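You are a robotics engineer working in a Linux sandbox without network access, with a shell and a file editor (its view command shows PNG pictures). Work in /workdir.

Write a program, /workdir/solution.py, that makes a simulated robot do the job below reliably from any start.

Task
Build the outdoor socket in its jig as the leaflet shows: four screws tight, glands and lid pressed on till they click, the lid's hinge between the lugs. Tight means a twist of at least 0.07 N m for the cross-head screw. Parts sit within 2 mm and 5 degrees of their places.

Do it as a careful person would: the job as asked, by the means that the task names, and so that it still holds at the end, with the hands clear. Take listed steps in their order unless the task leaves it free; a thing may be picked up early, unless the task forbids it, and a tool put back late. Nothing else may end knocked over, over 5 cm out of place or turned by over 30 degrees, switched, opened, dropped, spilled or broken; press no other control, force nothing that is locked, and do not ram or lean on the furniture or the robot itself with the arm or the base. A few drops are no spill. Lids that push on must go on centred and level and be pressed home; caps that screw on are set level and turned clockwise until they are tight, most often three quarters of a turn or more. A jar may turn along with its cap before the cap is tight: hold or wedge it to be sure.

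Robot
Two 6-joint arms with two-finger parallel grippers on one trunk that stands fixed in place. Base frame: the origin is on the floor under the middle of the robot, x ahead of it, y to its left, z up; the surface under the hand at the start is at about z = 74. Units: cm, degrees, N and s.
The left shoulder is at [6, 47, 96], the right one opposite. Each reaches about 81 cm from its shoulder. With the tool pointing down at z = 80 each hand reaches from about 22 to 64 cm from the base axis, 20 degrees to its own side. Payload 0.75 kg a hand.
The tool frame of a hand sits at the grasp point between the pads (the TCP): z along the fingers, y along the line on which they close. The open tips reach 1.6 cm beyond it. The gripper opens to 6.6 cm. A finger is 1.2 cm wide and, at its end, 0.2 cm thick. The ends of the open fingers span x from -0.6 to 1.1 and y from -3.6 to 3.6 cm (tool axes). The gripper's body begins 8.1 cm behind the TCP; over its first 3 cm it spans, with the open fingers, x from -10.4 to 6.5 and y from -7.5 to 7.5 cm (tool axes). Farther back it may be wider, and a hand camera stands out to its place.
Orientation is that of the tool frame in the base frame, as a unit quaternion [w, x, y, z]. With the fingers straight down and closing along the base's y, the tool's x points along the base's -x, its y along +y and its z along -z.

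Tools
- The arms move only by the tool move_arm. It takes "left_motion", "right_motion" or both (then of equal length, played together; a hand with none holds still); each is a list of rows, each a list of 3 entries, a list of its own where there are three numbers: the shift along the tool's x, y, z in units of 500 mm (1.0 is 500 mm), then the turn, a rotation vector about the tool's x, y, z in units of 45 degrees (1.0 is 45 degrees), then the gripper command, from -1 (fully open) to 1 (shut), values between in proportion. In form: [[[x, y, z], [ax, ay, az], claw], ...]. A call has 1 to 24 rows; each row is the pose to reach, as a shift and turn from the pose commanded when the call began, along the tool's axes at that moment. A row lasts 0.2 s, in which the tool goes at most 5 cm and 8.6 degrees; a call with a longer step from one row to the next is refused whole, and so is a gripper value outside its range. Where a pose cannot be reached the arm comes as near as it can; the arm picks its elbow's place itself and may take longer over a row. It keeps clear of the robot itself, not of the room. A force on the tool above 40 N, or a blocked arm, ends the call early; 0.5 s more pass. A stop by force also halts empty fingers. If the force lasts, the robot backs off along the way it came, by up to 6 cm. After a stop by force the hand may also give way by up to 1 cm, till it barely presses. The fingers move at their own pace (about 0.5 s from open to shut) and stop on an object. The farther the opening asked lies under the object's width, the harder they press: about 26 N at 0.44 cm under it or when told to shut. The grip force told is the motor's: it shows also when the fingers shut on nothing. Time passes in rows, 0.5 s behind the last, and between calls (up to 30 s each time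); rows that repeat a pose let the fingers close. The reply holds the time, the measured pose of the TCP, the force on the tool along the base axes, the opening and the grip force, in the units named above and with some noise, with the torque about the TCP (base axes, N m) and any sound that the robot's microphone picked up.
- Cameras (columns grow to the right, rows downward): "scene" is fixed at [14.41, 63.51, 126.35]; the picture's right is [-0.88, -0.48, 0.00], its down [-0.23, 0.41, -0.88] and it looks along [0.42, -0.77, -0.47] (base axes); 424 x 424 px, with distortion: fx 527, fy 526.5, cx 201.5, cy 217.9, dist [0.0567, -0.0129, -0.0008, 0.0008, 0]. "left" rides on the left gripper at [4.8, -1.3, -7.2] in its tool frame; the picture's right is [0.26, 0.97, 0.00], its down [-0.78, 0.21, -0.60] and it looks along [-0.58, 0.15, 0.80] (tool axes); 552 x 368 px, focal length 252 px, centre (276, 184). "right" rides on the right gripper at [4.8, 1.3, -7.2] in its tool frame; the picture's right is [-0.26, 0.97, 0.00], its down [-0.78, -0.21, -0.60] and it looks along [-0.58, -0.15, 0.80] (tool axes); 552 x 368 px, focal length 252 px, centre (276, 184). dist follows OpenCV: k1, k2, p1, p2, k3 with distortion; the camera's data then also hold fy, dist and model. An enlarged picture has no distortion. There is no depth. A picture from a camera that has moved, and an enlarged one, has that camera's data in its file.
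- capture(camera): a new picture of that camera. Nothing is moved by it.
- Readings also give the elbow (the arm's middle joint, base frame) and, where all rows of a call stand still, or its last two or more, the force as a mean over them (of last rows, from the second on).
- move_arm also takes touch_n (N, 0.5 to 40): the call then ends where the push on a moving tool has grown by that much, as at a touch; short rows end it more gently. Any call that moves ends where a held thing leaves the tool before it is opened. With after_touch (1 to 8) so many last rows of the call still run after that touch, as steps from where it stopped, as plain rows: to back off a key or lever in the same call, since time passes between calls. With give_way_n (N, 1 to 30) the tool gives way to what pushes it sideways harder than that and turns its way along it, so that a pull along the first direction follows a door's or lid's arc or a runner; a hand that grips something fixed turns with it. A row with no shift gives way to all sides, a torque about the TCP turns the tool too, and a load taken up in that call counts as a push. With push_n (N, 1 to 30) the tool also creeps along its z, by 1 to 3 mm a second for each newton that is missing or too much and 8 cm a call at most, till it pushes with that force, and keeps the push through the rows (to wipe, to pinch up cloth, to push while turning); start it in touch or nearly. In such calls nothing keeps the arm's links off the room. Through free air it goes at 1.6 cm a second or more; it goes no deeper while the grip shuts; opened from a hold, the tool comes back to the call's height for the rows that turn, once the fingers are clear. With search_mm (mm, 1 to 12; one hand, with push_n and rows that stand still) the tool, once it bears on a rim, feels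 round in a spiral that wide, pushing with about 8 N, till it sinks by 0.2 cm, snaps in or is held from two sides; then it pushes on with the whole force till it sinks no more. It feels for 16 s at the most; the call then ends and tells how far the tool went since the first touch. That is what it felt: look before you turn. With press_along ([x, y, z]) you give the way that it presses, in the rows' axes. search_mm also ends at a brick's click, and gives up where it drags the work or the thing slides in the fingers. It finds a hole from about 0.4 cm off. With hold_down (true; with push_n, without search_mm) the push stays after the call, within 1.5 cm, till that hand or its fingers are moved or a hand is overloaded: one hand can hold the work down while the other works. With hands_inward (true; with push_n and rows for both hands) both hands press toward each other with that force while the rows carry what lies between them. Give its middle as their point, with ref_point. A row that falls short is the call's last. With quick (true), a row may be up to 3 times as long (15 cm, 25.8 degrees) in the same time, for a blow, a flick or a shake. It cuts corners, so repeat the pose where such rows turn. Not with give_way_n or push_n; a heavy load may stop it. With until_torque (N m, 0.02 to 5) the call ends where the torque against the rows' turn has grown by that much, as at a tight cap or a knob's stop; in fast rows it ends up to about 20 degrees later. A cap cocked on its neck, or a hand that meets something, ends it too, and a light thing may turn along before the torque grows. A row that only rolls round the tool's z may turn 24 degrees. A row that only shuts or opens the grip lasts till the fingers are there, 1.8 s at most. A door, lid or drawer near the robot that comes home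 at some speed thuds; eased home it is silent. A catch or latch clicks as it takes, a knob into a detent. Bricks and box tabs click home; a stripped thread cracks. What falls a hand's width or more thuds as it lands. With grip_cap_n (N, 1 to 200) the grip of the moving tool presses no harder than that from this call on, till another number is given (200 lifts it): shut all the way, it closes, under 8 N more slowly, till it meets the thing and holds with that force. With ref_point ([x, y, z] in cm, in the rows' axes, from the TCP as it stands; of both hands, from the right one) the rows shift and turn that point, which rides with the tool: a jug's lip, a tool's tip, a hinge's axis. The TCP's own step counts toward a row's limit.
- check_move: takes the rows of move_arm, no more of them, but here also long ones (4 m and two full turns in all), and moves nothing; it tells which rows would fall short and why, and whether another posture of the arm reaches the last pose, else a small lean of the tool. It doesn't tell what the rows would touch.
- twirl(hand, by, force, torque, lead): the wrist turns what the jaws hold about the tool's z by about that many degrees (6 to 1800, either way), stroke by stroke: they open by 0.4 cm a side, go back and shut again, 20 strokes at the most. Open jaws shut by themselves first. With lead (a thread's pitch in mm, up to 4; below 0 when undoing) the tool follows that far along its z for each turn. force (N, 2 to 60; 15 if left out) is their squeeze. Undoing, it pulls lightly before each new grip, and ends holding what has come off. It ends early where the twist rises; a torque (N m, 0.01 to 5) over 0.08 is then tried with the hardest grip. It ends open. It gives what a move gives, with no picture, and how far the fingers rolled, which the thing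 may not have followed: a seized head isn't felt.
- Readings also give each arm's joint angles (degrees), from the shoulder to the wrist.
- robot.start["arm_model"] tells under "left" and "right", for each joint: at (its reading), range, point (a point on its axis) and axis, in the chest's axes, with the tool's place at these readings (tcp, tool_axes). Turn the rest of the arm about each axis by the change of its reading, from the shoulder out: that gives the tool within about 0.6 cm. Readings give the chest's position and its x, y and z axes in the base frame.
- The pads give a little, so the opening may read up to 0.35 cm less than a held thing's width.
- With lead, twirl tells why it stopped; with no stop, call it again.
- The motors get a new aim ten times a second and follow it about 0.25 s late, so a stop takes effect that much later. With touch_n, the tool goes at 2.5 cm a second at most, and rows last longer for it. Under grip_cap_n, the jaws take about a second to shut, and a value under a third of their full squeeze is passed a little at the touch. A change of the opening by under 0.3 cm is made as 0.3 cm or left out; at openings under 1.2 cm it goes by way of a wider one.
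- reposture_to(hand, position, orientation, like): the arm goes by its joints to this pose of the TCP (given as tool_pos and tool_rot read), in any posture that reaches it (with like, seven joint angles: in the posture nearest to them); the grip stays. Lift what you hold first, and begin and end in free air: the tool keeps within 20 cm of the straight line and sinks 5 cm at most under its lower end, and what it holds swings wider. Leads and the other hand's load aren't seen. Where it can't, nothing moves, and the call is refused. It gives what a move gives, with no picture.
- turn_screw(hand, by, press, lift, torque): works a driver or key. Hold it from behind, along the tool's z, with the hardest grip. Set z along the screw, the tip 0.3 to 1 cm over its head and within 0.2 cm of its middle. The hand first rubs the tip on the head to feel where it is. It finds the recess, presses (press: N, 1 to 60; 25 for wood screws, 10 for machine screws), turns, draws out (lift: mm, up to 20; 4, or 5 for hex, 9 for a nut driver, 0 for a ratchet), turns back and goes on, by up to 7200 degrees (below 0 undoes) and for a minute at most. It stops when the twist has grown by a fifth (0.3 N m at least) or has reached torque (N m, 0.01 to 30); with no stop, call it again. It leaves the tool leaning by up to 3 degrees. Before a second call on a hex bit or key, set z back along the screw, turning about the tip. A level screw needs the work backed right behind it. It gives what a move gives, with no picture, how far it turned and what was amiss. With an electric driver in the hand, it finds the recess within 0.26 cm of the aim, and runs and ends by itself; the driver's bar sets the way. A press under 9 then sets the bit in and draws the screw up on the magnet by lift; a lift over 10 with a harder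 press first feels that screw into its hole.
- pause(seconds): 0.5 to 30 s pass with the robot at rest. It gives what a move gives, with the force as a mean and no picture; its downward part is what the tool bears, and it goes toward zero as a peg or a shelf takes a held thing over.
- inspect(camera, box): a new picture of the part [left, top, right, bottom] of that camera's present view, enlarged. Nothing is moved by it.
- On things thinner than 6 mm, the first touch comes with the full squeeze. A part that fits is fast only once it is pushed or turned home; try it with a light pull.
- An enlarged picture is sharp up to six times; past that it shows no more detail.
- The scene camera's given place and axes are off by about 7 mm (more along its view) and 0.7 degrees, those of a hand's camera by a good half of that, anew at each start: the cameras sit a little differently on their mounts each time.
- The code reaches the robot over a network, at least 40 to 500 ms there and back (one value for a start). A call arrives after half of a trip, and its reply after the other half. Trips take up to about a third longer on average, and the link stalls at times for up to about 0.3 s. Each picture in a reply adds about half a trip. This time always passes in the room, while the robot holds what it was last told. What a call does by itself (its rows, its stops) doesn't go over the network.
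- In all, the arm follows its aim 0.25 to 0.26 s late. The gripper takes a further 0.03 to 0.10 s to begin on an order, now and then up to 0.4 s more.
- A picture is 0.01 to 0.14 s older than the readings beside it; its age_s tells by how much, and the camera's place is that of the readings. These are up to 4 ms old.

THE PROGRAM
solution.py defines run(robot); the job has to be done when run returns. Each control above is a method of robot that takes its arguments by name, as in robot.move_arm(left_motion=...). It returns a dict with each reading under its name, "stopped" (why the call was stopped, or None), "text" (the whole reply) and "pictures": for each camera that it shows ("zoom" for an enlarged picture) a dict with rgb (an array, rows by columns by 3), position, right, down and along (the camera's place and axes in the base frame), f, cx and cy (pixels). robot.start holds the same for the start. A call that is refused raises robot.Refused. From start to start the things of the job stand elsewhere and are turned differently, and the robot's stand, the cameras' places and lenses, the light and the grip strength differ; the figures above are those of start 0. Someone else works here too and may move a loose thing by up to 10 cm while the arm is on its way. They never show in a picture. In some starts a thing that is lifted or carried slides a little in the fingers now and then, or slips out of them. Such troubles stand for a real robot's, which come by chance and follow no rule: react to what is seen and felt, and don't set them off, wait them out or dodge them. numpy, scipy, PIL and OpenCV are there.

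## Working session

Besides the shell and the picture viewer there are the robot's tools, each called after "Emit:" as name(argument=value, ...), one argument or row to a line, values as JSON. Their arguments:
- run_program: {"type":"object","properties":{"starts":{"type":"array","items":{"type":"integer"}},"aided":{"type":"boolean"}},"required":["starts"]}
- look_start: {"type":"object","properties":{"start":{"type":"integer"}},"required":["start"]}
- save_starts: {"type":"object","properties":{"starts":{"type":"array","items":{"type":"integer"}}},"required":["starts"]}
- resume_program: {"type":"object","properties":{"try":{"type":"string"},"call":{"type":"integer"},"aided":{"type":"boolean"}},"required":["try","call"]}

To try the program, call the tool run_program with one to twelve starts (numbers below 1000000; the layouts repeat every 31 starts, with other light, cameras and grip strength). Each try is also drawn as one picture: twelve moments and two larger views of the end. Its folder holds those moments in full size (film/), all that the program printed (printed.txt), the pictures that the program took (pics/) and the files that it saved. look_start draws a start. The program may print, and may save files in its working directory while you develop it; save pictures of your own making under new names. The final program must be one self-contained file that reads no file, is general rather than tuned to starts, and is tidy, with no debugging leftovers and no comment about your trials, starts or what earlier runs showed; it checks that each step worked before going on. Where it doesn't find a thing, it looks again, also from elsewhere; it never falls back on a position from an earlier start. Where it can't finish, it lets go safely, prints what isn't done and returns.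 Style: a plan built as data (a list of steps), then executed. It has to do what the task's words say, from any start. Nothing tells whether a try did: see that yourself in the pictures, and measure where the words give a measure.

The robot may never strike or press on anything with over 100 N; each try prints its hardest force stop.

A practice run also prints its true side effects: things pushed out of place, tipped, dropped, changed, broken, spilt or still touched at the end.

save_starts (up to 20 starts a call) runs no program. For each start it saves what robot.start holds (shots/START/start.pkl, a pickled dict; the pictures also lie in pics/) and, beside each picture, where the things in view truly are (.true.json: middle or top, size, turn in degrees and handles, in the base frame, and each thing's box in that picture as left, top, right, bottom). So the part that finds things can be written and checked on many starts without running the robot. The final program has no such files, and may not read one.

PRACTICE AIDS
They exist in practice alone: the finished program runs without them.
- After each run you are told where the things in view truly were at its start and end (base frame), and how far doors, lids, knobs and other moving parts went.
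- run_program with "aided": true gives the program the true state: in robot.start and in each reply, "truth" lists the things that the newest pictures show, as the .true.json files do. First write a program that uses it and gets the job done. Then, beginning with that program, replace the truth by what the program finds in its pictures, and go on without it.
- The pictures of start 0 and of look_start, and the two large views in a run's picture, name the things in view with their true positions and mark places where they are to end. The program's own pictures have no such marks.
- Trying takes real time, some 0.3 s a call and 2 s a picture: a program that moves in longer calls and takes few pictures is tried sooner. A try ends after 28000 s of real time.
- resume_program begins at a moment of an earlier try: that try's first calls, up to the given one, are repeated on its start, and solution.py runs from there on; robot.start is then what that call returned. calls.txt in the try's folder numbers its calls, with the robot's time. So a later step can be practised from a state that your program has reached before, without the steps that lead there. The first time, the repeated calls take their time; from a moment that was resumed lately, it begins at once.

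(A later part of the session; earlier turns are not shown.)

```bash
cd /workdir && cat src/60_cell.py src/70_eyes.py
```

```text
# ---------------------------------------------------------------- the bench

class Thing:
    """Something on the bench.  `height` is that of its origin where it is first found.

    It looks the same again after a turn by `period`; 0 stands for any turn.
    """

    def __init__(self, name, shape, height, colour=None, period=360):
        self.name, self.shape, self.height = name, shape, height
        self.colour, self.period = colour, period
        self.radius = norm(shape.points - shape.centre, axis=1).max()
        self.T = None
        self.fixed, self.pad, self.focus = False, 0.0, shape.points
        self.hold([])
        spots = np.vstack([np.linspace(s.a, s.b, 9).reshape(-1, 3) for s in shape.solids])
        self.spots = spots[np.unique((spots / min(1.5, self.radius / 2)).round(), axis=0, return_index=True)[1]]

    @property
    def middle(self):
        return apply(self.T, self.shape.centre)

    def hold(self, pairs):
        """Notes the things that come with this one, each with its place; it is known by their looks too."""
        self.holds = pairs
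        self.look = Shape(self.shape.solids + [s.moved(place) for t, place in pairs for s in t.shape.solids],
                          self.shape.marks + [m.moved(place) for t, place in pairs for m in t.shape.marks])

    def put(self, T):
        """Notes where the thing lies, and with it all that comes with it."""
        self.T = T
        for thing, place in self.holds:
            thing.T = None if T is None else T @ place


class Grip:
    """A way to hold a part: the fingers' ends meet it at height z, `ahead` and `aside` of its axis.

    The fingers come with `opening`.  At the seat they let go with `loose`, from `drop` above it.
    """

    def __init__(self, width, opening, z, heading, lean, flipped, ahead, aside, cost):
        R = pointing(heading, lean) @ rot(Z * 180 * flipped)
        self.T = pose(rot(Z * heading) @ (ahead, aside, z) - R @ TIP, R)
        self.width, self.opening, self.lean, self.flipped = width, opening, lean, flipped
        self.loose, self.drop = opening, 0.0
        self.least, self.rough = max(width - 0.5, width / 2), False
        self.cost = cost + lean / 60 + 0.12 * ahead


def grips(width, opening, z, headings, leans, aheads=(0,), asides=(0,), plain=0.0, cost=0.0):
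    """All of these grips.  `plain` is the further cost of a hand whose camera is on the robot's side."""
    return [Grip(width, opening, z, heading, lean, flipped, ahead, aside, cost + (not flipped) * plain)
            for heading in headings for lean in leans for flipped in (True, False) for ahead in aheads
            for aside in asides if ahead <= lean / 10]


def past(solids, ways):
    """The grips whose fingers keep off these solids of the part while they shut."""
    shape = Shape(solids)
    return [g for g in ways if all(shape.distance(apply(g.T, hand_cloud(opening, 1)[:, :3])).min() > 0.3
                                   for opening in (g.width, (g.width + g.opening) / 2, g.opening))]


def pinches(solids, least, z, headings, leans):
    """Grips on whatever stands out most, in which the part may turn till it is `least` wide.  They only serve to move it."""
    points, found = np.vstack([np.linspace(s.a, s.b, 9).reshape(-1, 3) for s in solids]), []
    for heading, lean, flipped in itertools.product(headings, leans, (True, False)):
        x, y, depth = apply(inv(Grip(0, 0, z, heading, lean, flipped, 0, 0, 0).T), points).T
        back = TIP[2] - depth
        y = y[(back > -0.2) & (x > -0.35 - 0.36 * back) & (x < 1.1 + 0.205 * back)] * (-1 if flipped else 1)
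        if np.ptp(y) < OPEN - 0.55:
            found.append(Grip(np.ptp(y), min(np.ptp(y) + 1.2, OPEN), z, heading, lean, flipped, 0, (y.min() + y.max()) / 2, 2))
            found[-1].least, found[-1].rough = least - 0.5, True
    return found


class Part(Thing):
    """A part of the socket.  `seat` is its place in the jig; it comes there along its axis from `lift` away."""

    def __init__(self, name, shape, height, colour, period, seat, lift, ways, squeeze=200, gap=0.15):
        super().__init__(name, shape, height, colour, period)
        self.seat, self.lift, self.grips, self.squeeze, self.gap = seat, lift, ways, squeeze, gap
        self.round, self.pinches = shape in (GLAND, SCREW), []

    def alike(self, T):
        """The poses that are as good as T."""
        return [T @ turned(Z * a) for a in np.arange(0, 360, 7.5 if self.round else self.period)]

    def ease(self, play, drops=(0.0,)):
        """Has the fingers open by no more than `play` at the seat, and stop where they still keep off the box."""
        for grip in self.grips:
            grip.loose = grip.width + play
            cloud = apply(grip.T, np.vstack([hand_cloud(w, 1)[:, :3] for w in (grip.width, grip.loose)]))
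            grip.drop = next((d for d in drops if BOX.distance(apply(self.seat, cloud + Z * d)).min() > 0.12), drops[-1])


@functools.lru_cache(maxsize=32)
def hand_cloud(opening, sign):
    """Balls (x, y, z, radius) that cover the gripper, in the tool's frame."""
    balls = []
    for back in np.r_[0:4.6:0.3, 5, 5.8, 7]:
        xs = np.linspace(max(-0.11 - 0.36 * back, -2.8), 0.86 + 0.205 * back + 0.8 * (back > 4.6), 3)
        ys = np.linspace(min(0.1 * back, 0.6), min(0.23 + 0.432 * back, 2.7), 2 + (back > 1.5))
        balls += [(x, s * (opening / 2 + y), 1.6 - back, 0) for x in xs for s in (-1, 1) for y in ys]
    balls += [(x, y, z, 0.8) for x in (-1.6, 2.4) for y in np.linspace(-7, 7, 11) for z in (-7.4, -8.8)]
    balls += [(x, y, z, 1.0) for x, z in ((-6, -8.9), (-7.9, -8.9), (-9.7, -8.9), (-10.6, -10.6), (-10, -12.8), (-7, -12.8))
              for y in (-2, 0, 2)]
    balls += [(-1, 0, z, 4.2) for z in (-11.5, -14.5, -17.5, -20)] + [(5, 1.3 * sign, -7.7, 2.0)]
    return np.array(balls)


class Bench:
    """The two arms among the things, and how they get about without touching any."""

    def __init__(self, robot):
        self.robot = robot
        self.left, self.right = self.arms = Arm(robot, 'left'), Arm(robot, 'right')
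        leans, sides = (0, 8, 15, 22, 29, 36, 44, 52), (0, 90, 180, 270)
        around = range(0, 360, 10)
        self.jig = Thing('jig', JIG, PLATE, 'dark', 90)
        self.stand = Thing('stand', STAND, TABLE + 1.3, 'brown')
        self.driver = Thing('electric driver', DRIVER, TABLE + 0.6, 'blue')
        self.driver.pad, self.driver.focus = 0.6, DRIVER.points[DRIVER.points[:, 2] < 12]
        self.block = Thing('tool block', BLOCK, TABLE + 7)
        self.bore = Thing('hole in the tool block', BORE, TABLE + 7, period=0)
        self.rest = Thing('gasket rest', REST, TABLE + 1.3)
        self.rest.pad = 0.15
        self.box = Part('box', BOX, TABLE, 'white', 180, np.eye(4), 7.2,
                        grips(6.0, OPEN, 3.9, sides, leans, (0, 0.8), plain=0.6))
        self.strip = Part('terminal strip', STRIP, TABLE, 'white', 180, pose(Z * 0.3), 6.5,
                          grips(1.6, 2.8, 1.0, (0, 180), leans, (0, 0.7, 1.1)) + grips(3.4, 4.6, 0.6, (90, 270), leans), gap=0.1)
        nut = [g for z, cost in ((0.6, 0), (0.72, 0.6), (0.84, 1.6))
               for g in grips(2.28, 3.0, z, (0,), (30, 37, 44, 51, 58, 64), (0.13,), cost=cost)]
        self.glands = [Part(side + ' gland', GLAND, TABLE + 1.3, 'white', 60, pose((0, 3 * s, GLAND_HEIGHT), rot(X * -90 * s)),
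                            2.2, nut, gap=0.05) for side, s in (('right', -1), ('left', 1))]
        self.gasket = Part('gasket', GASKET, TABLE + 1.3, 'dark', 90, pose(Z * BOX_HEIGHT), 2.5,
                           grips(0.42, 1.5, -0.15, sides, leans, asides=(-2.8, 2.8), plain=0.3), 10)
        self.insert = Part('insert', INSERT, TABLE + 2.9, 'blue', 360, pose(Z * (BOX_HEIGHT + 0.2)), 4.8,
                           past(INSERT.solids[3:], grips(4.62, 5.8, 0.75, around, leans, plain=0.3)))
        self.lid = Part('lid', LID, TABLE, 'blue', 360, pose(Z * FLANGE), 3.0,
                        past(LID.solids[1:], grips(5.3, OPEN, 0.35, around, leans, plain=0.3)), gap=0.0)
        self.strip.pinches = pinches(STRIP.solids, 1.6, 0.85, [h for h in around if 0 < abs(wrap(h, 180)) < 50], leans[2:])
        self.insert.pinches = pinches(INSERT.solids[1:2] + INSERT.solids[3:], 4.62, 0.85, [h for h in around if abs(wrap(h, 180)) > 40], leans[2:])
        self.lid.pinches = pinches(LID.solids, 5.3, 0.4, [h for h in around if abs(wrap(h, 180)) > 30], leans[2:])
        self.strip.ease(0.25, np.arange(0, 4, 0.1))
        self.gasket.ease(1.0, np.arange(0.2, 1, 0.05))
        for gland in self.glands:
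            gland.ease(0.35)
        head = [g for z, cost in ((-0.4, 0), (-0.3, 0.8)) for g in grips(0.9, 1.6, z, (0,), leans[1:-1], cost=cost) if not g.flipped]
        self.screws = [Part('screw %d' % (k + 1), SCREW, TABLE + 2.2, None, 0, pose((HOLE * sx, HOLE * sy, FLANGE + 0.8)),
                            2.6, head, 12, gap=0.02) for k, (sx, sy) in enumerate([(1, 1), (1, -1), (-1, 1), (-1, -1)])]
        for screw in self.screws:
            screw.ease(0.4, (0.4,))
        self.stand.hold([(t, pose(p)) for t, p in zip(self.glands + self.screws, GLAND_PLACES + SCREW_PLACES)])
        self.driver.hold([(self.block, pose(Z * BORE_DEPTH))])
        self.gasket.hold([(self.rest, np.eye(4))])
        self.things = [self.jig, self.stand, self.driver, self.box, self.insert, self.lid, self.gasket, self.strip,
                       *self.glands, *self.screws, self.block, self.rest]

    def other(self, arm):
        return self.left if arm is self.right else self.right

    def placed(self, *but):
        """The things that are known to lie somewhere."""
        return [t for t in self.things if t.T is not None and t not in but and all(t is not arm.held for arm in self.arms)]

    @staticmethod
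    def balls(arm, q, opening, carried=True):
        T = arm.tool(q)
        elbow, wrist = arm.links(q)[1][2:4] + arm.shift
        cloud = hand_cloud(round(opening, 1), arm.sign)
        parts = [np.c_[apply(T, cloud[:, :3]), cloud[:, 3]], np.c_[np.linspace(wrist, elbow, 7)[1:], np.full(6, 4.5)]]
        if carried and arm.held:
            parts.append(np.c_[apply(T @ arm.grip, arm.held.spots), np.full(len(arm.held.spots), 0.3)])
        return np.vstack(parts)

    @staticmethod
    def room(balls, obstacles, tips=True):
        """The least gap between the balls and the table, the back of the bench, the trunk or an obstacle."""
        P, r = balls[:, :3], balls[:, 3]
        low = P[:, 2] - TABLE - r + (not tips) * (r == 0) * 5
        back, trunk = BACK + 0.3 * (P[:, 2] - TABLE) - P[:, 0] - r, (P[:, ::2] - TRUNK).max(1) - r
        gap = min(low.min(), back.min(), trunk.min(), 5.0)
        for thing in obstacles:
            near = norm(P - thing.middle, axis=1) < thing.radius + thing.pad + r + max(gap, 0)
            if near.any():
                gap = min(gap, (thing.shape.distance(apply(inv(thing.T), P[near])) - r[near]).min() - thing.pad)
        return gap

    def crowding(self, arm, path, margin, limit):
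        """By how much the arm comes nearer to anything than `margin` (less at both ends); counted up to `limit`."""
        obstacles = self.placed()
        other = self.other(arm)
        theirs = cKDTree(self.balls(other, other.q, other.width)[:, :3])

        def gap(q):
            balls = self.balls(arm, q, arm.width)
            return min(self.room(balls, obstacles), (theirs.query(balls[::4, :3])[0] - balls[::4, 3]).min() - 6)

        ends = [(q, gap(q)) for q in (path[0], path[-1])]
        worst = 0.0
        for q in path[1:-1:3] + path[2:-1:3] + path[3:-1:3]:
            worst = max(worst, min([margin] + [g - 0.25 + 0.08 * np.abs(q - end).max() for end, g in ends]) - gap(q))
            if worst > limit:
                break
        return worst

    @staticmethod
    def leg(start, end):
        """Joint angles from one posture to another.  The forearm does not roll while the wrist is nearly straight."""
        count = int(np.abs((end - start) * (1, 1, 0.7, 0.4, 0.4, 0.3)).max() / 1.6) + 1
        path = np.linspace(start, end, count + 1)[1:]
        share = np.cumsum(np.clip(np.abs(path[:, 4]) - 12, 0.01, 12))
        path[:, 3::2] = start[3::2] + np.outer(share / share[-1], (end - start)[3::2])
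        return list(path)

    def paths(self, arm, goal, margin):
        """Paths of joint angles to a posture: those with room to spare, and after them the least narrow ones."""
        narrow, limit = [], 0.5
        for route in self.routes(arm, goal):
            if any(q is None for q in route):
                continue
            path = [arm.q]
            for q in route:
                path += self.leg(path[-1], q)
            lack = self.crowding(arm, path, margin, limit)
            if lack == 0:
                yield path
            elif lack < limit:
                narrow, limit = [path] + narrow, lack
        yield from narrow

    def exits(self, arm, q):
        """Postures a short straight way off this one, first those that have most room on the way."""
        T, obstacles, found = arm.tool(q), self.placed(), []
        for way in [-T[:3, 2], *unit(np.array([w for w in itertools.product((0, -1, 1), (0, -1, 1), (1, 0)) if any(w)]))]:
            stops = [arm.solve(pose(way * d) @ T, q) for d in (0.6, 1.2, 2.5, 4)]
            if all(p is not None and np.abs(p - q).max() < 45 for p in stops):
                gaps = [min(self.room(self.balls(arm, p, arm.width), obstacles), 2.5) for p in stops]
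                found.append((np.dot(gaps, (4, 2, 1, 1)) + 0.3 * way[2], stops[-1]))
        return [p for _, p in sorted(found, key=lambda f: -f[0])] or [q]

    def routes(self, arm, goal):
        """Ways to a posture, the plainest first: each is a list of postures to pass."""
        def raised(q, reach):
            T = arm.tool(q)
            inward = unit((arm.shoulder - T[:3, 3]) * (1, 1, 0))
            return arm.solve(pose((Z * draw.uniform(0, 1) + inward * draw.uniform(0, 0.7)) * reach) @ T, q)

        yield [goal]
        ends, draw = [self.exits(arm, q) for q in (arm.q, goal)], np.random.default_rng(0)
        yield [ends[0][0], ends[1][0], goal]
        for k in range(400):
            first, last = (exits[min(draw.geometric(0.5), len(exits)) - 1] for exits in ends)
            middle = [raised(q, min(4 + k / 3, 22)) for q in (first, last)]
            if k > 50 and k % 2:
                via = (first + last) / 2 + draw.normal(size=6) * (15, 15, 15, 35, 25, 35) - (0, 18, 0, 0, 0, 0)
                middle.insert(1, np.clip(via, JOINT_LOW + 5, JOINT_HIGH - 5))
            yield [first, *middle, last, goal]

    def travel(self, arm, T, margin=2.0):
        """Takes the hand to a pose or a posture through free air."""
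        goal = arm.solve(T) if T.ndim == 2 else T
        if goal is None:
            raise Trouble('the %s arm does not reach where it should' % arm.side)
        other = self.other(arm)
        if norm(other.T[:3, 3] - arm.tool(goal)[:3, 3]) < 32 and not other.held:
            self.park(other)
        for path in itertools.islice(self.paths(arm, goal, margin), 9):
            if arm.allowed(path[:0:-len(path) // 20 - 1][::-1]):
                stopped = arm.follow(path[1:2] + path[2:-3:2] + path[max(len(path) - 3, 2):], rest=2)
                if stopped:
                    raise Trouble('the %s arm was stopped on its way: %s' % (arm.side, stopped))
                return
        raise Trouble('there is no free way for the %s arm' % arm.side)

    def park(self, arm):
        T = pose((28, -30 * arm.sign, 106), pointing(20 * arm.sign, 5))
        if norm(arm.off(T)) > 4:
            self.travel(arm, T)

# ---------------------------------------------------------------- looking

# Where a hand goes to look over the bench: side, TCP, heading and lean.
LOOKOUTS = [('right', (33, -12, 105), 0, 0), ('right', (36, -27, 106), 0, 0), ('left', (33, 12, 105), 0, 0),
            ('left', (38, 25, 104), 0, 0), ('right', (42, -8, 103), 10, 8), ('left', (46, 12, 103), -10, 8),
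            ('right', (26, -14, 106), 0, -10), ('left', (25, 20, 106), 0, -10), ('left', (34, 4, 102), -30, 10),
            ('right', (34, -4, 102), 35, 10), ('right', (32, -24, 105), -25, 5), ('left', (34, 26, 104), 25, 5)]
SURE = 0.62      # share of its outline that a thing must show


def colour_masks(rgb, table):
    """Which pixels are blue, white, dark or brown beside the table's wood."""
    c = np.log(rgb + 8)
    c -= np.median(c[table], 0)
    cool, light, green = c[..., 2] - c[..., 0], c[..., 1], c[..., 2] - c[..., 1]
    blue = (cool > 1.0) & (green > 0.55)
    return {'blue': blue, 'white': (cool > 0.22) & (light > -0.55) & ~blue,
            'dark': (cool > 0) & (light < -0.55) & ~blue,
            'brown': (light < -0.5) & (c[..., 0] - light > 0.03) & (cool < 0.45)}


class Eyes(Bench):
    """Finds the things in the pictures of the hands' cameras."""

    def calibrate(self, arm):
        """Finds how the camera sits on the hand from the fingers' outline, against the brightest that was behind it."""
        data = dict(self.robot.start['pictures'][arm.side])
        for k, (_, position, heading, lean) in enumerate(look for look in LOOKOUTS if look[0] == arm.side):
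            self.travel(arm, pose(position, pointing(heading, lean)))
            data['rgb'] = np.maximum(data['rgb'], self.snap(arm).rgb)
            fit = refine(Picture(data), make_fingers(OPEN), inv(arm.camera), prior=spread(0.6, 1.0, 0.6, 0.6),
                         widths=(14, 10, 7, 4, 2, 1, 0.8), spacing=2)
            print('  calib', arm.side, fit.score, untwist(inv(arm.camera) @ inv(fit.T)))  # DEV
            if fit.score > 0.95 - 0.04 * k and norm(rotvec(fit.T @ arm.camera)) < 2:
                arm.camera = inv(fit.T)
                return
        raise Trouble('the %s fingers do not show clearly' % arm.side)

    def snap(self, arm, points=None, margin=0.5):
        """A new picture, enlarged on these points."""
        box = np.r_[0, 0, arm.lens.size]
        if points is not None:
            C = apply(inv(arm.T @ arm.camera), points)
            u = np.clip(arm.lens.pixels(C), 0, arm.lens.size)
            half = (u.max(0) - u.min(0)) / 2 + margin * arm.lens.f / max(C[:, 2].mean(), 3)
            half = np.clip((half / arm.lens.size).max(), 1 / 12, 0.5) * arm.lens.size
            middle = np.clip((u.max(0) + u.min(0)) / 2, half, arm.lens.size - half)
            box = np.r_[middle - half, middle + half]
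        return Picture(self.robot.inspect(camera=arm.side, box=[int(round(v)) for v in box])['pictures']['zoom'])

    def around(self, arm, thing, T):
        """The shapes that may hide a thing at T or lie behind it, in the camera's frame."""
        view = inv(arm.T @ arm.camera)
        shapes = [(make_fingers(round(arm.width, 2)), inv(arm.camera))]
        sight = apply(view @ T, thing.shape.centre)
        things = [(t, t.T) for t in self.placed(*(t for t, _ in thing.holds))]
        for t, place in things + [(a.held, a.T @ a.grip) for a in self.arms if a.held]:
            centre = apply(view @ place, t.shape.centre)
            spans = np.degrees(t.radius / norm(centre) + thing.radius / norm(sight))
            if t is not thing and angle_between(centre, sight) < 1.2 * spans:
                shapes.append((t.shape, view @ place))
        return shapes

    def match(self, arm, pic, thing, guesses, reach, prior):
        """The pose within `reach` of one of the guesses that suits the picture best, in the camera's frame."""
        view = inv(arm.T @ arm.camera)
        scale = pic.f / max(apply(view @ guesses[0], thing.shape.centre)[2], 3)
        grain = float(np.clip(0.03 * thing.radius * scale, 1, 6))
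        fine = max(0.028 * scale, 1.2)
        others = self.around(arm, thing, guesses[0])
        starts = [(view @ T, view @ T) for T in guesses]
        width = max(0.6 * reach * scale, 2)
        if width > 2.5 * grain or len(guesses) > 3:
            starts = sweep(pic, thing.look, [T for T, _ in starts], reach * scale, others, grain, keep=3)
            width = 2.2 * grain
        widths = np.geomspace(width, max(0.6 * grain, 1), 3)
        fits = [(refine(pic, thing.look, T, others, prior, mean, widths), mean) for T, mean in starts]
        if not fits:
            return Fit(view @ guesses[0])
        best, mean = max(fits, key=lambda f: f[0].score * f[0].count / (f[0].count + 15))
        best = refine(pic, thing.look, best.T, others, prior, mean, (max(0.35 * grain, fine), fine), spacing=3)
        if len(guesses) > 1 and best.score > 0.4:
            quarters = [best.T @ turned(Z * a) for a in range(0, thing.period, 90)]
            best = max([refine(pic, thing.look, T, others, prior, T, (2 * fine, fine), 3) for T in quarters],
                       key=lambda f: f.evidence, default=best)
        whole = pic.pixels(apply(best.T, thing.spots))
        hidden = cast(others, pic.rays(whole))[0] < apply(best.T, thing.shape.centre)[2] - thing.radius
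        best.shown = np.mean(pic.holds(whole) & ~hidden)
        return best

    @staticmethod
    def anchor(arm, thing, fit, height=None):
        """Corrects the hand's pose by a thing that lies level at a known height, and a loose thing's pose by it."""
        seen = arm.T @ arm.camera @ fit.T
        arm.sighted = arm.q
        if thing.fixed:
            error = thing.T[:3, :3] @ seen[:3, :3].T
            arm.tilt = (error if thing.period else swing(seen[:3, 2], thing.T[:3, 2])) @ arm.tilt
            arm.shift += thing.T[:3, 3] - (arm.T @ arm.camera @ fit.T)[:3, 3]
        else:
            arm.tilt = swing(seen[:3, 2], Z) @ arm.tilt
            arm.shift[2] += (thing.T[2, 3] if height is None else height) - (arm.T @ arm.camera @ fit.T)[2, 3]
            thing.put(levelled(arm.T @ arm.camera @ fit.T))

    def locate(self, arm, thing, slack=0.0, turn=0.0, sure=SURE):
        """Looks at a thing that should lie within `slack` cm and `turn` degrees of where it is thought to."""
        cm, degrees = arm.doubt()
        reach = 2 * cm + slack + np.radians(degrees) * norm(thing.middle - arm.T[:3, 3])
        pic = self.snap(arm, apply(thing.T, thing.look.points), reach + 0.2)
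        yaws = np.arange(-(turn // 8), turn // 8 + 1) * 8 if thing.period else [0]
        prior = spread(reach / 2, reach / 2 if thing.period else 0.02, degrees, degrees + turn / 2)
        fit = self.match(arm, pic, thing, [thing.T @ turned(Z * a) for a in yaws], reach, prior)
        found = fit.score > (sure if thing.period else 0.4) and fit.count > 40
        if found and not thing.period:
            thing.T = pose((arm.T @ arm.camera @ fit.T)[:3, 3], thing.T)
        elif found:
            self.anchor(arm, thing, fit)
        return found

    def regard(self, arm, slack=0.1, turn=1.0):
        """Looks how the part lies in the fingers."""
        thing, T = arm.held, arm.T @ arm.grip
        pic = self.snap(arm, apply(T, thing.focus), 0.7)
        fit = self.match(arm, pic, thing, [T], 2 * slack, spread(slack, slack, turn, turn))
        if fit.score < SURE:
            moved = self.match(arm, pic, thing, [T], 0.8, spread(0.4, 0.4, 8, 8))
            if moved.evidence > fit.evidence + 0.08 * fit.count:
                fit = moved
        found = fit.score > SURE - 0.1 and fit.count > 40
        if found:
            arm.grip = arm.camera @ fit.T
        return found

    def spots(self, arm, pic, thing):
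        """Places on the bench where the picture has a patch of the thing's colour and size."""
        view, cell = inv(arm.T @ arm.camera), 0.5
        grid = np.stack(np.meshgrid(np.arange(20, BACK, cell), np.arange(-44, 44, cell), indexing='ij'), -1)

        def pixels(z):
            return pic.pixels(apply(view, np.dstack([grid, np.full(grid.shape[:2], z)])))

        rays = pic.rays(np.mgrid[2:pic.size[1]:4, 2:pic.size[0]:4].reshape(2, -1).T[:, ::-1])
        hidden = cast([(make_fingers(round(arm.width, 2)), inv(arm.camera))] +
                      [(t.shape, view @ t.T) for t in self.placed(thing) if t.colour], rays)[2] >= 0
        hidden = cv2.dilate(hidden.reshape((pic.size[1] + 1) // 4, -1).astype(np.uint8), np.ones((3, 3)))
        hidden = cv2.resize(hidden, tuple(pic.size), interpolation=cv2.INTER_NEAREST) > 0
        u = pixels(TABLE)
        u = u[pic.holds(u)].astype(int)
        u = u[~hidden[u[:, 1], u[:, 0]]]
        if len(u) < 50:
            return []
        mask = colour_masks(pic.smooth, (u[:, 1], u[:, 0]))[thing.colour] & ~hidden
        body = thing.shape.solids[0].points
        u = pixels(thing.height + body[:, 2].mean()).astype(np.float32)
        top = cv2.remap(mask.astype(np.float32), u[..., 0], u[..., 1], cv2.INTER_LINEAR)
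        size = np.sqrt(np.prod(np.ptp(body[:, :2], axis=0))) / cell
        top = cv2.morphologyEx(top, cv2.MORPH_CLOSE, np.ones((int(min(size, 10)) | 1,) * 2), borderValue=0)
        patch = cv2.GaussianBlur(top, (0, 0), 0.35 * size) - 0.8 * cv2.GaussianBlur(top, (0, 0), 0.9 * size)
        found = []
        while len(found) < 5 and patch.max() > 0.09:
            place = grid[np.unravel_index(patch.argmax(), patch.shape)]
            patch[norm(grid - place, axis=2) < max(size * cell, 3)] = 0
            found.append(flat(*place, thing.height))
        return found

    @staticmethod
    def spun(thing, T, step):
        """The pose T turned about its own axis in all the ways that look different."""
        return [T @ turned(Z * a) for a in np.arange(0, thing.period or 1, step)]

    def likely(self, arm, pic, thing):
        """Poses at which a wide picture may show the thing, the best first."""
        fits = [self.match(arm, pic, thing, self.spun(thing, T, 12), 1 + 0.4 * thing.radius, spread(3, 1.5, 3, 10))
                for T in self.spots(arm, pic, thing)]
        fits = sorted((f for f in fits if f.shown > 0.6 and f.score > 0.4), key=lambda f: -f.score)
        return [arm.T @ arm.camera @ f.T for f in fits[:2]]

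    def discover(self, arm, pic, thing):
        """Looks for a thing in a wide picture, and makes sure of it in an enlarged one."""
        for T in self.likely(arm, pic, thing):
            close = self.snap(arm, apply(T, thing.shape.points), 1.2)
            fit = self.match(arm, close, thing, self.spun(thing, T, 10), 1.0, spread(3, 3, 1 + arm.doubt()[1], 10))
            seen = arm.T @ arm.camera @ fit.T
            upright = angle_between(seen[:3, 2], Z) < 10 and abs(seen[2, 3] - thing.height) < 3.5
            if fit.score > SURE and fit.shown > 0.6 and upright:
                fit.T = fit.T @ turned(Z * (wrap(yaw_of(seen), thing.period) - yaw_of(seen)))
                self.anchor(arm, thing, fit, thing.height)
                return True
        return False

    def search(self, things, lookouts=LOOKOUTS):
        """Looks over the bench from one place after another till all of these things are found."""
        for side, position, heading, lean in lookouts:
            if all(t.T is not None for t in things):
                return
            arm = getattr(self, side)
            self.travel(arm, pose(position, pointing(heading, lean)))
            pic = self.snap(arm)
            if self.jig.fixed and self.in_view(arm, self.jig):
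                self.locate(arm, self.jig, sure=0.55)
            for thing in things:
                if thing.T is None and self.discover(arm, pic, thing) and thing is self.jig:
                    self.square_up(arm)
        lost = [t.name for t in things if t.T is None]
        if lost:
            raise Trouble('could not find the ' + ', the '.join(lost))

    def square_up(self, arm):
        """Takes the jig, which is bolted square to the bench, as the measure of all directions."""
        turn = rot(Z * -wrap(yaw_of(self.jig.T), 90))
        arm.tilt = turn @ arm.tilt
        self.jig.T = pose(arm.T[:3, 3] + turn @ (self.jig.T - arm.T)[:3, 3])
        self.jig.fixed = True

    @staticmethod
    def in_view(arm, thing):
        C = apply(inv(arm.T @ arm.camera), thing.middle)
        return C[2] > 5 and arm.lens.holds(arm.lens.pixels(C), 0)
```

```bash
cd /workdir && cat src/80_hands.py src/83_driver.py
```

```text
# ---------------------------------------------------------------- picking up and setting down

RELAYS = [(x, y) for x in (29, 32, 35, 38, 41, 44) for y in range(-18, 19, 3)]


class Hands(Eyes):
    """Picks parts up, and passes them from hand to hand or from grip to grip by way of the table."""

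    def risk(self, arm, part, grip, T, obstacles, seated=False):
        """How awkward it is for an arm to hold a part at T, coming down its axis; inf if it cannot."""
        drop, lift, opening = (grip.drop, part.lift, grip.loose) if seated else (0, 3.0, grip.opening)
        q = arm.solve(T @ pose(Z * drop) @ grip.T, spare=2)
        above = None if q is None else arm.solve(T @ pose(Z * lift) @ grip.T, q, spare=2)
        if above is None or np.abs(above - q).max() > 45:
            return np.inf
        balls = np.vstack([self.balls(arm, p, opening, False) for p in (q, above)])
        tips, body = (self.room(balls[which], obstacles, False) for which in (balls[:, 3] == 0, balls[:, 3] > 0))
        if tips < part.gap or body < 0:
            return np.inf
        cramp = min(np.min(np.minimum(p - JOINT_LOW, JOINT_HIGH - p) / (1, 1, 2, 2, 1, 2)) for p in (q, above))
        straight = min(abs(q[4]), abs(above[4]))
        near = 0.3 / (min(tips, 2) - part.gap + 0.2) + 1 / (min(body, 2.5) + 0.3) - 0.35
        near += 2.5 * max(1.5 - self.room(balls[balls[:, 3] > 0], [t for t in obstacles if t is self.driver]), 0)
        return near + 3 / min(cramp, 15) + max(20 - straight, 0) / 10 + seated * max(45 - q[2], 0) / 20 + 2 * drop ** 2

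    def choices(self, part, poses, seated=False):
        """Each (risk, arm, grip, pose) with which the part can be held in one of these poses, the best first."""
        obstacles = self.placed(part)
        found = [(self.risk(arm, part, grip, T, obstacles, seated) + grip.cost / 2, arm, grip, T)
                 for arm in self.arms for T in poses for grip in part.grips + ([] if seated else part.pinches)]
        return sorted((f for f in found if f[0] < np.inf), key=lambda f: f[0])

    def relays(self, part, away):
        """Free places on the table that both hands reach, at least so far from where the part is."""
        def space(place):
            ball = np.array([[*place, TABLE + 5, 0]])
            return min([6.0] + [t.shape.distance(apply(inv(t.T), ball[:, :3] - Z * h))[0] - part.radius
                                for t in self.placed(part) for h in (4.5, 2)])

        def rank(place):
            far = max(norm(arm.shoulder[:2] - place) for arm in self.arms)
            return max(far - 56, 0) + 2 * (6 - space(place)) + 0.05 * norm(part.T[:2, 3] - place)

        best = []
        for place in sorted(RELAYS, key=rank):
            if space(place) > 1.5 and norm(part.T[:2, 3] - place) > away and all(norm(np.subtract(place, p)) > 5 for p in best):
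                best.append(place)
        return [flat(*place, TABLE - part.shape.low[2]) for place in best[:4]]

    def plan(self, part, aside=False):
        """The next move with a part: the arm, the grip, the pose to bring it to, and whether that is its seat.

        None if there is no way.  With `aside` the part is only to be put elsewhere on the table.
        """
        seats = part.alike(self.jig.T @ part.seat)
        if not part.round:
            seats = seats[:1]
        firsts = self.choices(part, part.alike(part.T))
        lasts = self.choices(part, seats, True)
        if not firsts or not lasts:
            return None
        ends = {}
        for risk, arm, grip, T in lasts:
            ends.setdefault((arm, grip), (risk, T))
        plans = [(risk + ends[arm, grip][0], arm, grip, T, ends[arm, grip][1], True)
                 for risk, arm, grip, T in firsts if (arm, grip) in ends and not aside]
        best = min(plans, key=lambda p: p[0], default=(np.inf,))
        starts = {}
        for risk, arm, grip, T in firsts:
            starts.setdefault((arm, grip), (risk, T))
        obstacles = self.placed(part)

        def cheapest(options, poses, bound):
            """The best of these ways to hold the part that also works in one of the poses."""
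            found = (bound,)
            for (arm, grip), (risk, T) in options.items():
                for place in poses if risk + grip.cost / 2 + 0.35 < found[0] else ():
                    total = risk + grip.cost / 2 + self.risk(arm, part, grip, place, obstacles)
                    if total < found[0]:
                        found = (total, arm, grip, T, place)
            return found

        for place in self.relays(part, 12 * aside) if part.colour else ():
            for yaw in np.arange(0, 1 if part.round else part.period, 15):
                poses = part.alike(place @ turned(Z * yaw))[::2 if part.round else 1]
                onward = cheapest(ends, poses, best[0] - firsts[0][0] - 0.5)
                there = cheapest(starts, poses, best[0] - onward[0] - 0.2) if len(onward) > 1 else ()
                if len(there) > 1:
                    best = (there[0] + onward[0] + 0.2, *there[1:], False)
        if len(best) == 1:
            return None
        _, arm, grip, start, goal, last = best
        grip.cost += 0.3                       # so that another one gets its turn if this one fails
        grip = copy.copy(grip)
        grip.T = inv(part.T) @ start @ grip.T
        return arm, grip, goal @ inv(start) @ part.T, last

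    def carrier(self, part):
        """The stand if the part is on it, else the part itself."""
        return self.stand if any(held is part for held, _ in self.stand.holds) else part

    def holder(self, thing):
        return next((arm for arm in self.arms if arm.held is thing), None)

    def pick(self, arm, part, grip):
        """Takes hold of a part and lifts it.  Gives False if it lies elsewhere than was thought."""
        def above(height):
            return part.T @ grip.T @ pose(-Z * height / math.cos(math.radians(grip.lean)))

        depth = part.shape.high[2] - apply(grip.T, TIP)[2]
        before = part.T
        hover = above(depth + 2.5)
        arm.jaws(grip.opening)
        self.travel(arm, hover if arm.solve(hover) is not None else pose(Z * 3) @ part.T @ grip.T)
        carrier = self.carrier(part)
        if not (self.locate(arm, carrier, 1.0, 8) and (carrier is part or self.locate(arm, part, 0.4, 8))):
            carrier.put(None)
            return False
        moved = untwist(inv(before) @ part.T)
        if norm(moved[:3]) > 2.5 or abs(moved[5]) > 20 or self.risk(arm, part, grip, part.T, self.placed(part)) == np.inf:
            return False
        for _ in range(4):
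            arm.go(above(depth + 0.6), rest=2)
            if not self.locate(arm, part, 0.1):
                return False
            if norm(arm.off(above(depth + 0.6))) < 0.3:
                break
        goal = part.T @ grip.T
        rise = TABLE + 0.15 - apply(goal, hand_cloud(grip.opening, arm.sign)[:, :3])[:, 2].min()
        if rise > 0.15:
            arm.settle(pose(Z * (rise + 0.15)) @ goal, within=0.15, depth=0.15)
            arm.feel(pose(Z * (rise - 0.15)) @ goal, -Z, 0.6, step=0.12)
        else:
            arm.settle(goal, goal[:3, 2], within=0.15, depth=0.1, tries=8)
        tool = arm.T
        arm.jaws(0, part.squeeze)
        if not grip.least < arm.width < grip.width + 0.3:
            arm.jaws(grip.opening)
            arm.go(above(depth + 2))
            return False
        arm.held, arm.grip, arm.grasped = part, inv(tool) @ part.T, arm.width
        arm.grip[1, 3] = inv(grip.T)[1, 3]
        for thing in self.things:
            thing.hold([h for h in thing.holds if thing is not part and h[0] is not part])
        arm.go(pose(Z * 3) @ arm.T, step=0.6, rest=2)
        if not grip.rough:
            self.regard(arm, 0.15, 2)
        return True

    def release(self, arm, opening):
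        part, arm.held = arm.held, None
        part.T = arm.T @ arm.grip
        arm.jaws(opening)
        return part

    def set_down(self, arm, grip, T):
        """Sets the held part on the table."""
        part = arm.held
        self.travel(arm, pose(Z * 3) @ T @ inv(arm.grip))
        if not grip.rough:
            self.regard(arm)
        tool, foot = T @ inv(arm.grip), apply(arm.grip, Z * part.shape.low[2])
        arm.go(pose(Z * 1.0) @ tool, step=0.5)
        arm.feel(tool, -Z, 1.2, foot)
        arm.push([np.zeros(3)])
        self.release(arm, grip.opening)
        part.T, part.height = levelled(part.T, T[2, 3]), T[2, 3]
        arm.go(pose(Z * 3.5) @ arm.T, rest=2)
        if not self.locate(arm, part, 0.8, 48 if grip.rough else 8):
            part.put(None)

# ---------------------------------------------------------------- the electric driver

DRIVER_GRIPS = [Grip(4.2, 6.0, z, 0, 82, True, 0.4, 0, z / 10) for z in (15.5, 17, 18.5)]


class Driving(Hands):
    """Works the electric driver.  The hand holds it from the side, so that its camera sees the bit."""

    def comfort(self, arm, poses, opening, obstacles):
        """How much room the joints and the hand have in these tool poses; below 0 if they will not do."""
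        q, least = arm.solve(poses[0]), 3.0
        for T in poses:
            q = None if q is None else arm.solve(T, q)
            if q is None:
                return -9.0
            cramp = np.min(np.minimum(q - JOINT_LOW, JOINT_HIGH - q) / (1, 1, 2, 2, 1, 2))
            least = min(least, (cramp - 2) / 4, (abs(q[4]) - 15) / 8, self.room(self.balls(arm, q, opening, False), obstacles))
        return least

    def take_driver(self):
        driver = self.driver

        def poses(grip):
            T = driver.T @ grip.T
            return [T, T @ pose(-Z * 7), pose(Z * 8.5) @ T]

        def merit(arm, grip):
            return self.comfort(arm, poses(grip), grip.opening, self.placed(driver)) - grip.cost

        self.search([driver])
        arm, grip = max(itertools.product(self.arms, DRIVER_GRIPS), key=lambda way: merit(*way))
        arm.jaws(grip.opening)
        self.travel(arm, arm.solve(poses(grip)[1], arm.solve(poses(grip)[0])))
        if not self.locate(arm, driver, 1.0, 8):
            raise Trouble('the driver does not show')
        driver.hold([])
        for back in (5, 3.2):
            arm.go(driver.T @ grip.T @ pose(-Z * back), rest=2)
            self.locate(arm, driver, 0.2)
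        T = driver.T @ grip.T
        arm.settle(T, T[:3, 2], within=0.12, depth=0.12)
        tool, self.at_block = arm.T, (arm.shift.copy(), arm.tilt)
        arm.jaws(0)
        arm.held, arm.grip, arm.grasped = driver, inv(tool) @ driver.T, arm.width
        arm.go(pose(Z * 8.5) @ tool, step=0.7, rest=2)
        self.regard(arm, 0.3, 2)
        return arm

    def stance(self, arm, tip, stroke=np.zeros(3)):
        """The driver's pose with its bit at that point, turned so that the arm has most room there and after a stroke."""
        def merit(T):
            poses = [pose(shift) @ T @ inv(arm.grip) for shift in (Z * 5, Z * 0, stroke)]
            return self.comfort(arm, poses, arm.width, obstacles) - abs(yaw_of(T)) / 200

        obstacles = self.placed()
        return max((flat(*tip, heading) for heading in range(-60, 91, 10)), key=merit)

    def clearing(self, part):
        """The nearest place where a hand gets at a part from many sides, and to which it can slide straight."""
        def free(shift):
            points = [apply(pose(shift * k) @ part.T, part.spots) + Z * 0.3 for k in np.linspace(0, 1, 10)]
            gaps = [self.room(np.c_[p, np.zeros(len(p))], obstacles, False) for p in points]
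            return all(gap > min(gaps[0] - 0.05 + 0.15 * k, 1.0) for k, gap in enumerate(gaps))

        def sides(shift):
            T = pose(part.T[:3, 3] + shift)
            return len({heading for heading, grip in probes for arm in self.arms
                        if self.risk(arm, part, grip, T, obstacles) < 1.5})

        obstacles, z = self.placed(part), apply(part.grips[0].T, TIP)[2]
        probes = [(heading, grip) for heading in range(-90, 91, 15) for grip in grips(0, OPEN, z, (heading,), (22, 36, 48))]
        for shift in (np.r_[way, 0] * far for far in range(3, 28, 2) for way in ring(1, 24)):
            if free(shift) and sides(shift) >= 5:
                return part.T[:3, 3] + shift
        raise Trouble('there is no room to move the %s to' % part.name)

    def rake(self, part):
        """Pushes a part over the table with the driver's bit, stroke by stroke, to where a hand reaches it."""
        def stroke():
            way = unit(goal - part.T[:3, 3])
            behind = -((apply(part.T, part.shape.points) - part.T[:3, 3]) @ way).min() + 1.0
            tip = part.T[:3, 3] - way * behind
            return np.r_[tip[:2], max(part.height - 1.0, TABLE + 0.35)], way * min(norm(goal - part.T[:3, 3]) + 1, 4.2)

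        goal = self.clearing(part)
        arm = self.holder(self.driver) or self.take_driver()
        for _ in range(20):
            if norm(goal - part.T[:3, 3]) < 1.5:
                return
            T = self.stance(arm, *stroke())
            self.travel(arm, pose(Z * 3) @ T @ inv(arm.grip), 1.0)
            self.regard(arm)
            before = part.T[:3, 3]
            if not self.locate(arm, part, 1.0, 16):
                raise Trouble('the %s does not show' % part.name)
            goal = goal + part.T[:3, 3] - before
            tip, shift = stroke()
            tool = pose(tip, T) @ inv(arm.grip)
            for step in (Z * 3, Z * 0, shift, shift * 0.85, shift * 0.85 + Z * 3):
                arm.go(pose(step) @ tool, step=0.4)
            part.T = pose(shift * 0.6) @ part.T
            if not self.locate(arm, part, 2.0, 56):
                part.T = None
                self.search([part])
```

```bash
cd /workdir && cat src/85_job.py src/88_plan.py src/90_run.py
```

```text
# ---------------------------------------------------------------- the job

class Job(Driving):
    """The steps of the leaflet."""

    def calibrate_cameras(self):
        for arm in self.arms:
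            self.calibrate(arm)

    def survey(self):
        self.search(self.things[:8])

    def fetch(self, part, aside=False):
        """Gets a part into a hand that can seat it, and gives that arm, the grip and the seat.  Or only puts it aside."""
        for _ in range(10):
            if not self.holder(part):
                self.search([self.carrier(part)])
                self.errand = self.plan(part, aside)
                if not self.errand:
                    self.make_way(part)
                    continue
                if not self.pick(self.errand[0], part, self.errand[1]):
                    continue
            arm, grip, goal, last = self.errand
            if not last:
                self.set_down(arm, grip, goal)
            if last or aside:
                return arm, grip, goal
        raise Trouble('could not get hold of the ' + part.name)

    def make_way(self, part):
        """Puts aside what keeps the hands from a part or its seat, or else rakes the part out to where they reach it."""
        for other in (self.strip, self.gasket, self.insert, self.lid):
            if other is not part and other.T is not None and not other.fixed:
                T, other.T = other.T, None
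                helps = self.plan(part)
                other.T = T
                if helps and self.plan(other, True):
                    self.fetch(other, True)
                    return
        if not part.pinches or not self.choices(part, [self.jig.T @ part.seat], True):
            raise Trouble('there is no way to bring the %s to its place' % part.name)
        self.rake(part)
        self.stow_driver()

    def sight_jig(self, arm, tool):
        """Corrects the hand's pose by the jig, from a place near `tool` where the held part hides little of it."""
        def merit(T):
            q = arm.solve(T, goal, spare=1)
            if q is None or self.room(self.balls(arm, q, arm.width), self.placed()) < 1.5:
                return -np.inf
            view = inv(T @ arm.camera)
            points = apply(view @ self.jig.T, self.jig.spots)
            shapes = [(make_fingers(round(arm.width, 2)), inv(arm.camera)), (arm.held.shape, inv(arm.camera) @ arm.grip)]
            shown = arm.lens.holds(arm.lens.pixels(points)) & (cast(shapes, points)[2] < 0)
            return min(shown.mean(), 0.6) - 0.006 * arm.apart(q, goal)

        goal = arm.line(tool, q=arm.solve(tool))[-1]
        views = [pose((x, y, z)) @ tool for x in (-8, -4, -2, 0, 2, 4) for y in (-8, -4, 0, 4, 8) for z in (0, 3)]
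        for T in sorted(views, key=merit, reverse=True)[:3]:
            self.travel(arm, arm.solve(T, goal))
            if self.locate(arm, self.jig, sure=0.5):
                return
        raise Trouble('the jig does not show')

    def line_up(self, arm, seat, height, reference, within=0.08):
        """Brings the held part to rest on the axis of its seat, that far from it."""
        part, way, place = arm.held, -seat[:3, 2], inv(reference.T) @ seat
        for attempt in range(6):
            self.regard(arm)
            if not self.locate(arm, reference, sure=0.45):
                raise Trouble('the %s does not show' % reference.name)
            T, point = reference.T @ place @ pose(Z * height) @ inv(arm.grip), apply(arm.grip, Z * part.shape.low[2])
            off = arm.off(T, point)
            print('  line up', off.round(2), rotvec(arm.T @ inv(T)).round(1))  # DEV
            if arm.near(T, way, point, within * (1.2 + attempt / 4), 0.25) and norm(rotvec(arm.T @ inv(T))) < 1.2:
                return T, point
            arm.settle(T, way, point, within * (1 + attempt / 4))
        raise Trouble('the %s cannot be lined up' % part.name)

    def bring(self, part):
        """Fetches a part and holds it before its seat."""
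        arm, grip, seat = self.fetch(part)
        tool = seat @ pose(Z * part.lift) @ inv(arm.grip)
        self.sight_jig(arm, tool)
        self.travel(arm, tool)
        return arm, grip, seat

    def leave(self, arm, grip, seat, away=4.0):
        """Lets go of a part at its seat and backs off."""
        part = self.release(arm, grip.loose)
        part.T, part.fixed = seat, True
        arm.go(pose(seat[:3, 2] * away) @ arm.T, step=0.6, rest=2)
        arm.jaws(OPEN)

    def misfit(self, arm, part, reference):
        """How far a part is seen to lie from its seat: shift and turn in its own axes.  None if it does not show."""
        if not self.locate(arm, reference, sure=0.45):
            return None
        pic = self.snap(arm, apply(part.T, part.shape.points), 1.0)
        prior = spread(0.3, 0.3, 4, 4) if part.period else spread(0.3, 0.02, 4, 4)
        fit = self.match(arm, pic, part, [part.T], 0.6, prior)
        return untwist(inv(part.T) @ arm.T @ arm.camera @ fit.T) if fit.score > 0.45 else None

    def verify(self, arm, part, reference, across=0.2, up=0.25, tilt=3.0):
        """Makes sure that a part lies in its seat."""
        seat, off = part.T, self.misfit(arm, part, reference)
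        print('  misfit', part.name, off)  # DEV
        if off is None:
            raise Trouble('the %s does not show in its place' % part.name)
        if norm(off[:2]) > across or abs(off[2]) > up or norm(off[3:]) > tilt:
            part.T, part.fixed = seat @ twist(off), False
            raise Trouble('the %s does not sit right' % part.name)

    def build_in(self, part):
        """From now on the jig is known by the looks of this part too."""
        self.jig.hold(self.jig.holds + [(part, inv(self.jig.T) @ part.T)])

    def press_home(self, arm, way, point, forces):
        """Pushes ever harder till there is a click."""
        T = arm.T
        for force in forces:
            arm.push([way * force * k for k in (0.7, 0.85, 1)], point, T)
            print('   press', force, arm.off(T, point).round(2), arm.force.round(1))  # DEV
            if 'snap' in arm.heard:
                break
        arm.push([way * force * k for k in (0.6, 0.3, 0)], point, arm.T)
        return 'snap' in arm.heard

    def seat_box(self):
        arm, grip, seat = self.bring(self.box)
        _, point = self.line_up(arm, seat, 5.9, self.jig, 0.1)
        arm.feel(seat @ inv(arm.grip), -Z, 0.4, point, force=5, step=0.4)
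        self.leave(arm, grip, seat)
        self.verify(arm, self.box, self.jig)
        self.build_in(self.box)

    def seat_strip(self):
        arm, grip, seat = self.bring(self.strip)
        self.line_up(arm, seat, 4.0, self.jig, 0.15)
        self.line_up(arm, seat, grip.drop, self.jig, 0.045)
        self.leave(arm, grip, seat, 5.0)
        self.verify(arm, self.strip, self.box, 0.25, 0.4, 6)

    def seat_gland(self, number):
        gland = self.glands[number]
        arm, grip, seat = self.bring(gland)
        _, point = self.line_up(arm, seat, 1.2, self.jig, 0.06)
        way, arm.heard = -seat[:3, 2], ''
        arm.feel(seat @ inv(arm.grip), way, 0.3, point, force=5)
        if not self.press_home(arm, way, point, (10, 14, 18, 22, 26)):
            arm.go(seat @ pose(Z * gland.lift) @ inv(arm.grip), step=0.4)
            raise Trouble('the %s did not click' % gland.name)
        self.leave(arm, grip, seat, gland.lift)

    def seat_gasket(self):
        arm, grip, seat = self.bring(self.gasket)
        self.line_up(arm, seat, 1.3, self.jig, 0.12)
        self.line_up(arm, seat, grip.drop, self.jig, 0.06)
        self.leave(arm, grip, seat)
        self.verify(arm, self.gasket, self.jig)
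        self.build_in(self.gasket)

    def seat_insert(self):
        arm, grip, seat = self.bring(self.insert)
        self.line_up(arm, seat, 3.5, self.jig, 0.2)
        _, point = self.line_up(arm, seat, 1.0, self.jig, 0.05)
        arm.feel(seat @ inv(arm.grip), -Z, 0.3, point, force=4)
        self.leave(arm, grip, seat)
        self.verify(arm, self.insert, self.jig)
        self.build_in(self.insert)

    def seat_screw(self, number):
        screw = self.screws[number]
        arm, grip, seat = self.bring(screw)
        for _ in range(4):
            T, point = self.line_up(arm, seat, 1.45, self.jig, 0.04)
            if arm.feel(seat @ inv(arm.grip), -Z, 0.0, point, force=2.0, step=0.25) < 0.38:
                break
            arm.go(pose(Z * 0.3) @ T, step=0.4)
        self.leave(arm, grip, seat)
        self.verify(arm, screw, self.jig, 0.25, 0.3, 20)

    def drive(self, number):
        """Runs a screw in till the driver's clutch clicks."""
        screw = self.screws[number]
        arm = self.holder(self.driver) or self.take_driver()
        hole = apply(self.jig.T, screw.seat[:3, 3])
        head = self.stance(arm, hole)
        self.travel(arm, pose(Z * 2) @ head @ inv(arm.grip))
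        if self.locate(arm, self.jig, sure=0.45) and self.locate(arm, screw, 0.2):
            head[:2, 3] += np.clip(screw.T[:3, 3] - hole, -0.08, 0.08)[:2]
        _, tip = self.line_up(arm, head, 0.6, self.jig, 0.15)
        T = head @ inv(arm.grip)
        for _ in range(4):
            arm.settle(pose(-Z * 0.1) @ T, point=tip, within=0.08, depth=0.15)
            arm.feel(T, -Z, 1.0, tip, force=1.5)
            if arm.near(T, Z, tip, 0.2, 1.0):
                break
        arm.heard, forces = '', np.linspace(2, 12, 5)
        for _ in range(8):
            arm.push([-Z * force for force in forces], tip, pose(Z * arm.off(T, tip)[2]) @ T, rest=10)
            forces = [12]
            if 'click' in arm.heard:
                break
        sunk = arm.near(pose(-Z * 0.8) @ T, Z, tip, 0.3, 0.25)
        print('   drive', arm.off(T, tip), arm.force)  # DEV
        arm.push([-Z * 6, -Z * 2], tip)
        unwound = arm.T @ arm.grip @ turned(Z * 3) @ inv(arm.grip)
        arm.go(unwound, step=0.3, rest=2)
        arm.go(pose(Z * 1.8) @ unwound, step=0.25, rest=2)
        if 'click' not in arm.heard or not sunk:
            raise Trouble('%s did not run in tight' % screw.name)
        screw.T = pose(hole - Z * 0.43)

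    def stow_driver(self):
        arm = self.holder(self.driver)
        arm.shift, arm.tilt = self.at_block[0].copy(), self.at_block[1]
        self.bore.T = self.block.T
        self.travel(arm, pose(Z * 2.5) @ self.bore.T @ inv(arm.grip))
        if not self.locate(arm, self.bore, 1.2):
            raise Trouble('the hole in the tool block does not show')
        above, tip = self.line_up(arm, self.bore.T, 0.8, self.bore, 0.12)
        self.block.T = self.bore.T
        if arm.feel(pose(-Z * (0.8 + BORE_DEPTH)) @ above, -Z, 0.8, tip, force=3.5, step=0.4) > 1:
            arm.go(above, step=0.5)
            raise Trouble('the driver does not go into the tool block')
        arm.push([np.zeros(3)])
        self.release(arm, OPEN)
        arm.go(arm.T @ pose(-Z * 7), rest=2)

    def seat_lid(self):
        arm, grip, seat = self.bring(self.lid)
        self.line_up(arm, seat, 1.8, self.jig, 0.15)
        _, point = self.line_up(arm, seat, 0.9, self.jig, 0.05)
        arm.heard = ''
        arm.feel(seat @ inv(arm.grip), -Z, 0.2, point, force=4)
        if not self.press_home(arm, -Z, point, (8, 11, 14, 17, 20)):
            arm.go(seat @ pose(Z * self.lid.lift) @ inv(arm.grip), step=0.4)
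            raise Trouble('the lid did not click')
        self.leave(arm, grip, seat)
        self.verify(arm, self.lid, self.jig, 0.25, 0.4, 9)

    def clear_hands(self):
        for arm in self.arms:
            self.park(arm)

    def give_up(self):
        """Puts down what the hands hold and takes them clear."""
        for arm in self.arms:
            with contextlib.suppress(Trouble, self.robot.Refused):
                if arm.held is self.driver:
                    self.stow_driver()
                elif arm.held:
                    arm.held.T = arm.T @ arm.grip
                    places = [p @ T for p in self.relays(arm.held, 0) for T in self.spun(arm.held, np.eye(4), 30)]
                    for place in [p for p in places if arm.solve(p @ inv(arm.grip), spare=5) is not None][:1]:
                        self.set_down(arm, self.errand[1], place)
                self.park(arm)


# ---------------------------------------------------------------- the plan

PLAN = [
    ('see how the cameras sit', Job.calibrate_cameras),
    ('find the jig, the parts and the driver', Job.survey),
    ('set the box into the jig', Job.seat_box),
    ('lay the terminal strip into its pocket', Job.seat_strip),
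    ('press in the right gland', Job.seat_gland, 0),
    ('press in the left gland', Job.seat_gland, 1),
    ('lay the gasket on the box', Job.seat_gasket),
    ('set the insert on the gasket', Job.seat_insert),
    *[('stand screw %d in its hole' % (k + 1), Job.seat_screw, k) for k in range(4)],
    *[('drive screw %d tight' % (k + 1), Job.drive, k) for k in (0, 3, 1, 2)],
    ('put the driver back', Job.stow_driver),
    ('press the lid on', Job.seat_lid),
    ('take the hands clear', Job.clear_hands),
]


def attempt(job, task, step, arguments):
    """Does a step, and again if it goes wrong.  Tells whether it worked in the end."""
    for _ in range(4):
        try:
            step(job, *arguments)
            return True
        except (Trouble, job.robot.Refused) as trouble:
            print('Trying to %s: %s' % (task, trouble))
    return False


def run(robot):
    job = Job(robot)
    for number, (task, step, *arguments) in enumerate(PLAN):
        if not attempt(job, task, step, arguments):
            job.give_up()
            print('Not done: ' + '; '.join(left[0] for left in PLAN[number:]))
            return
    print('The socket is built.')
```

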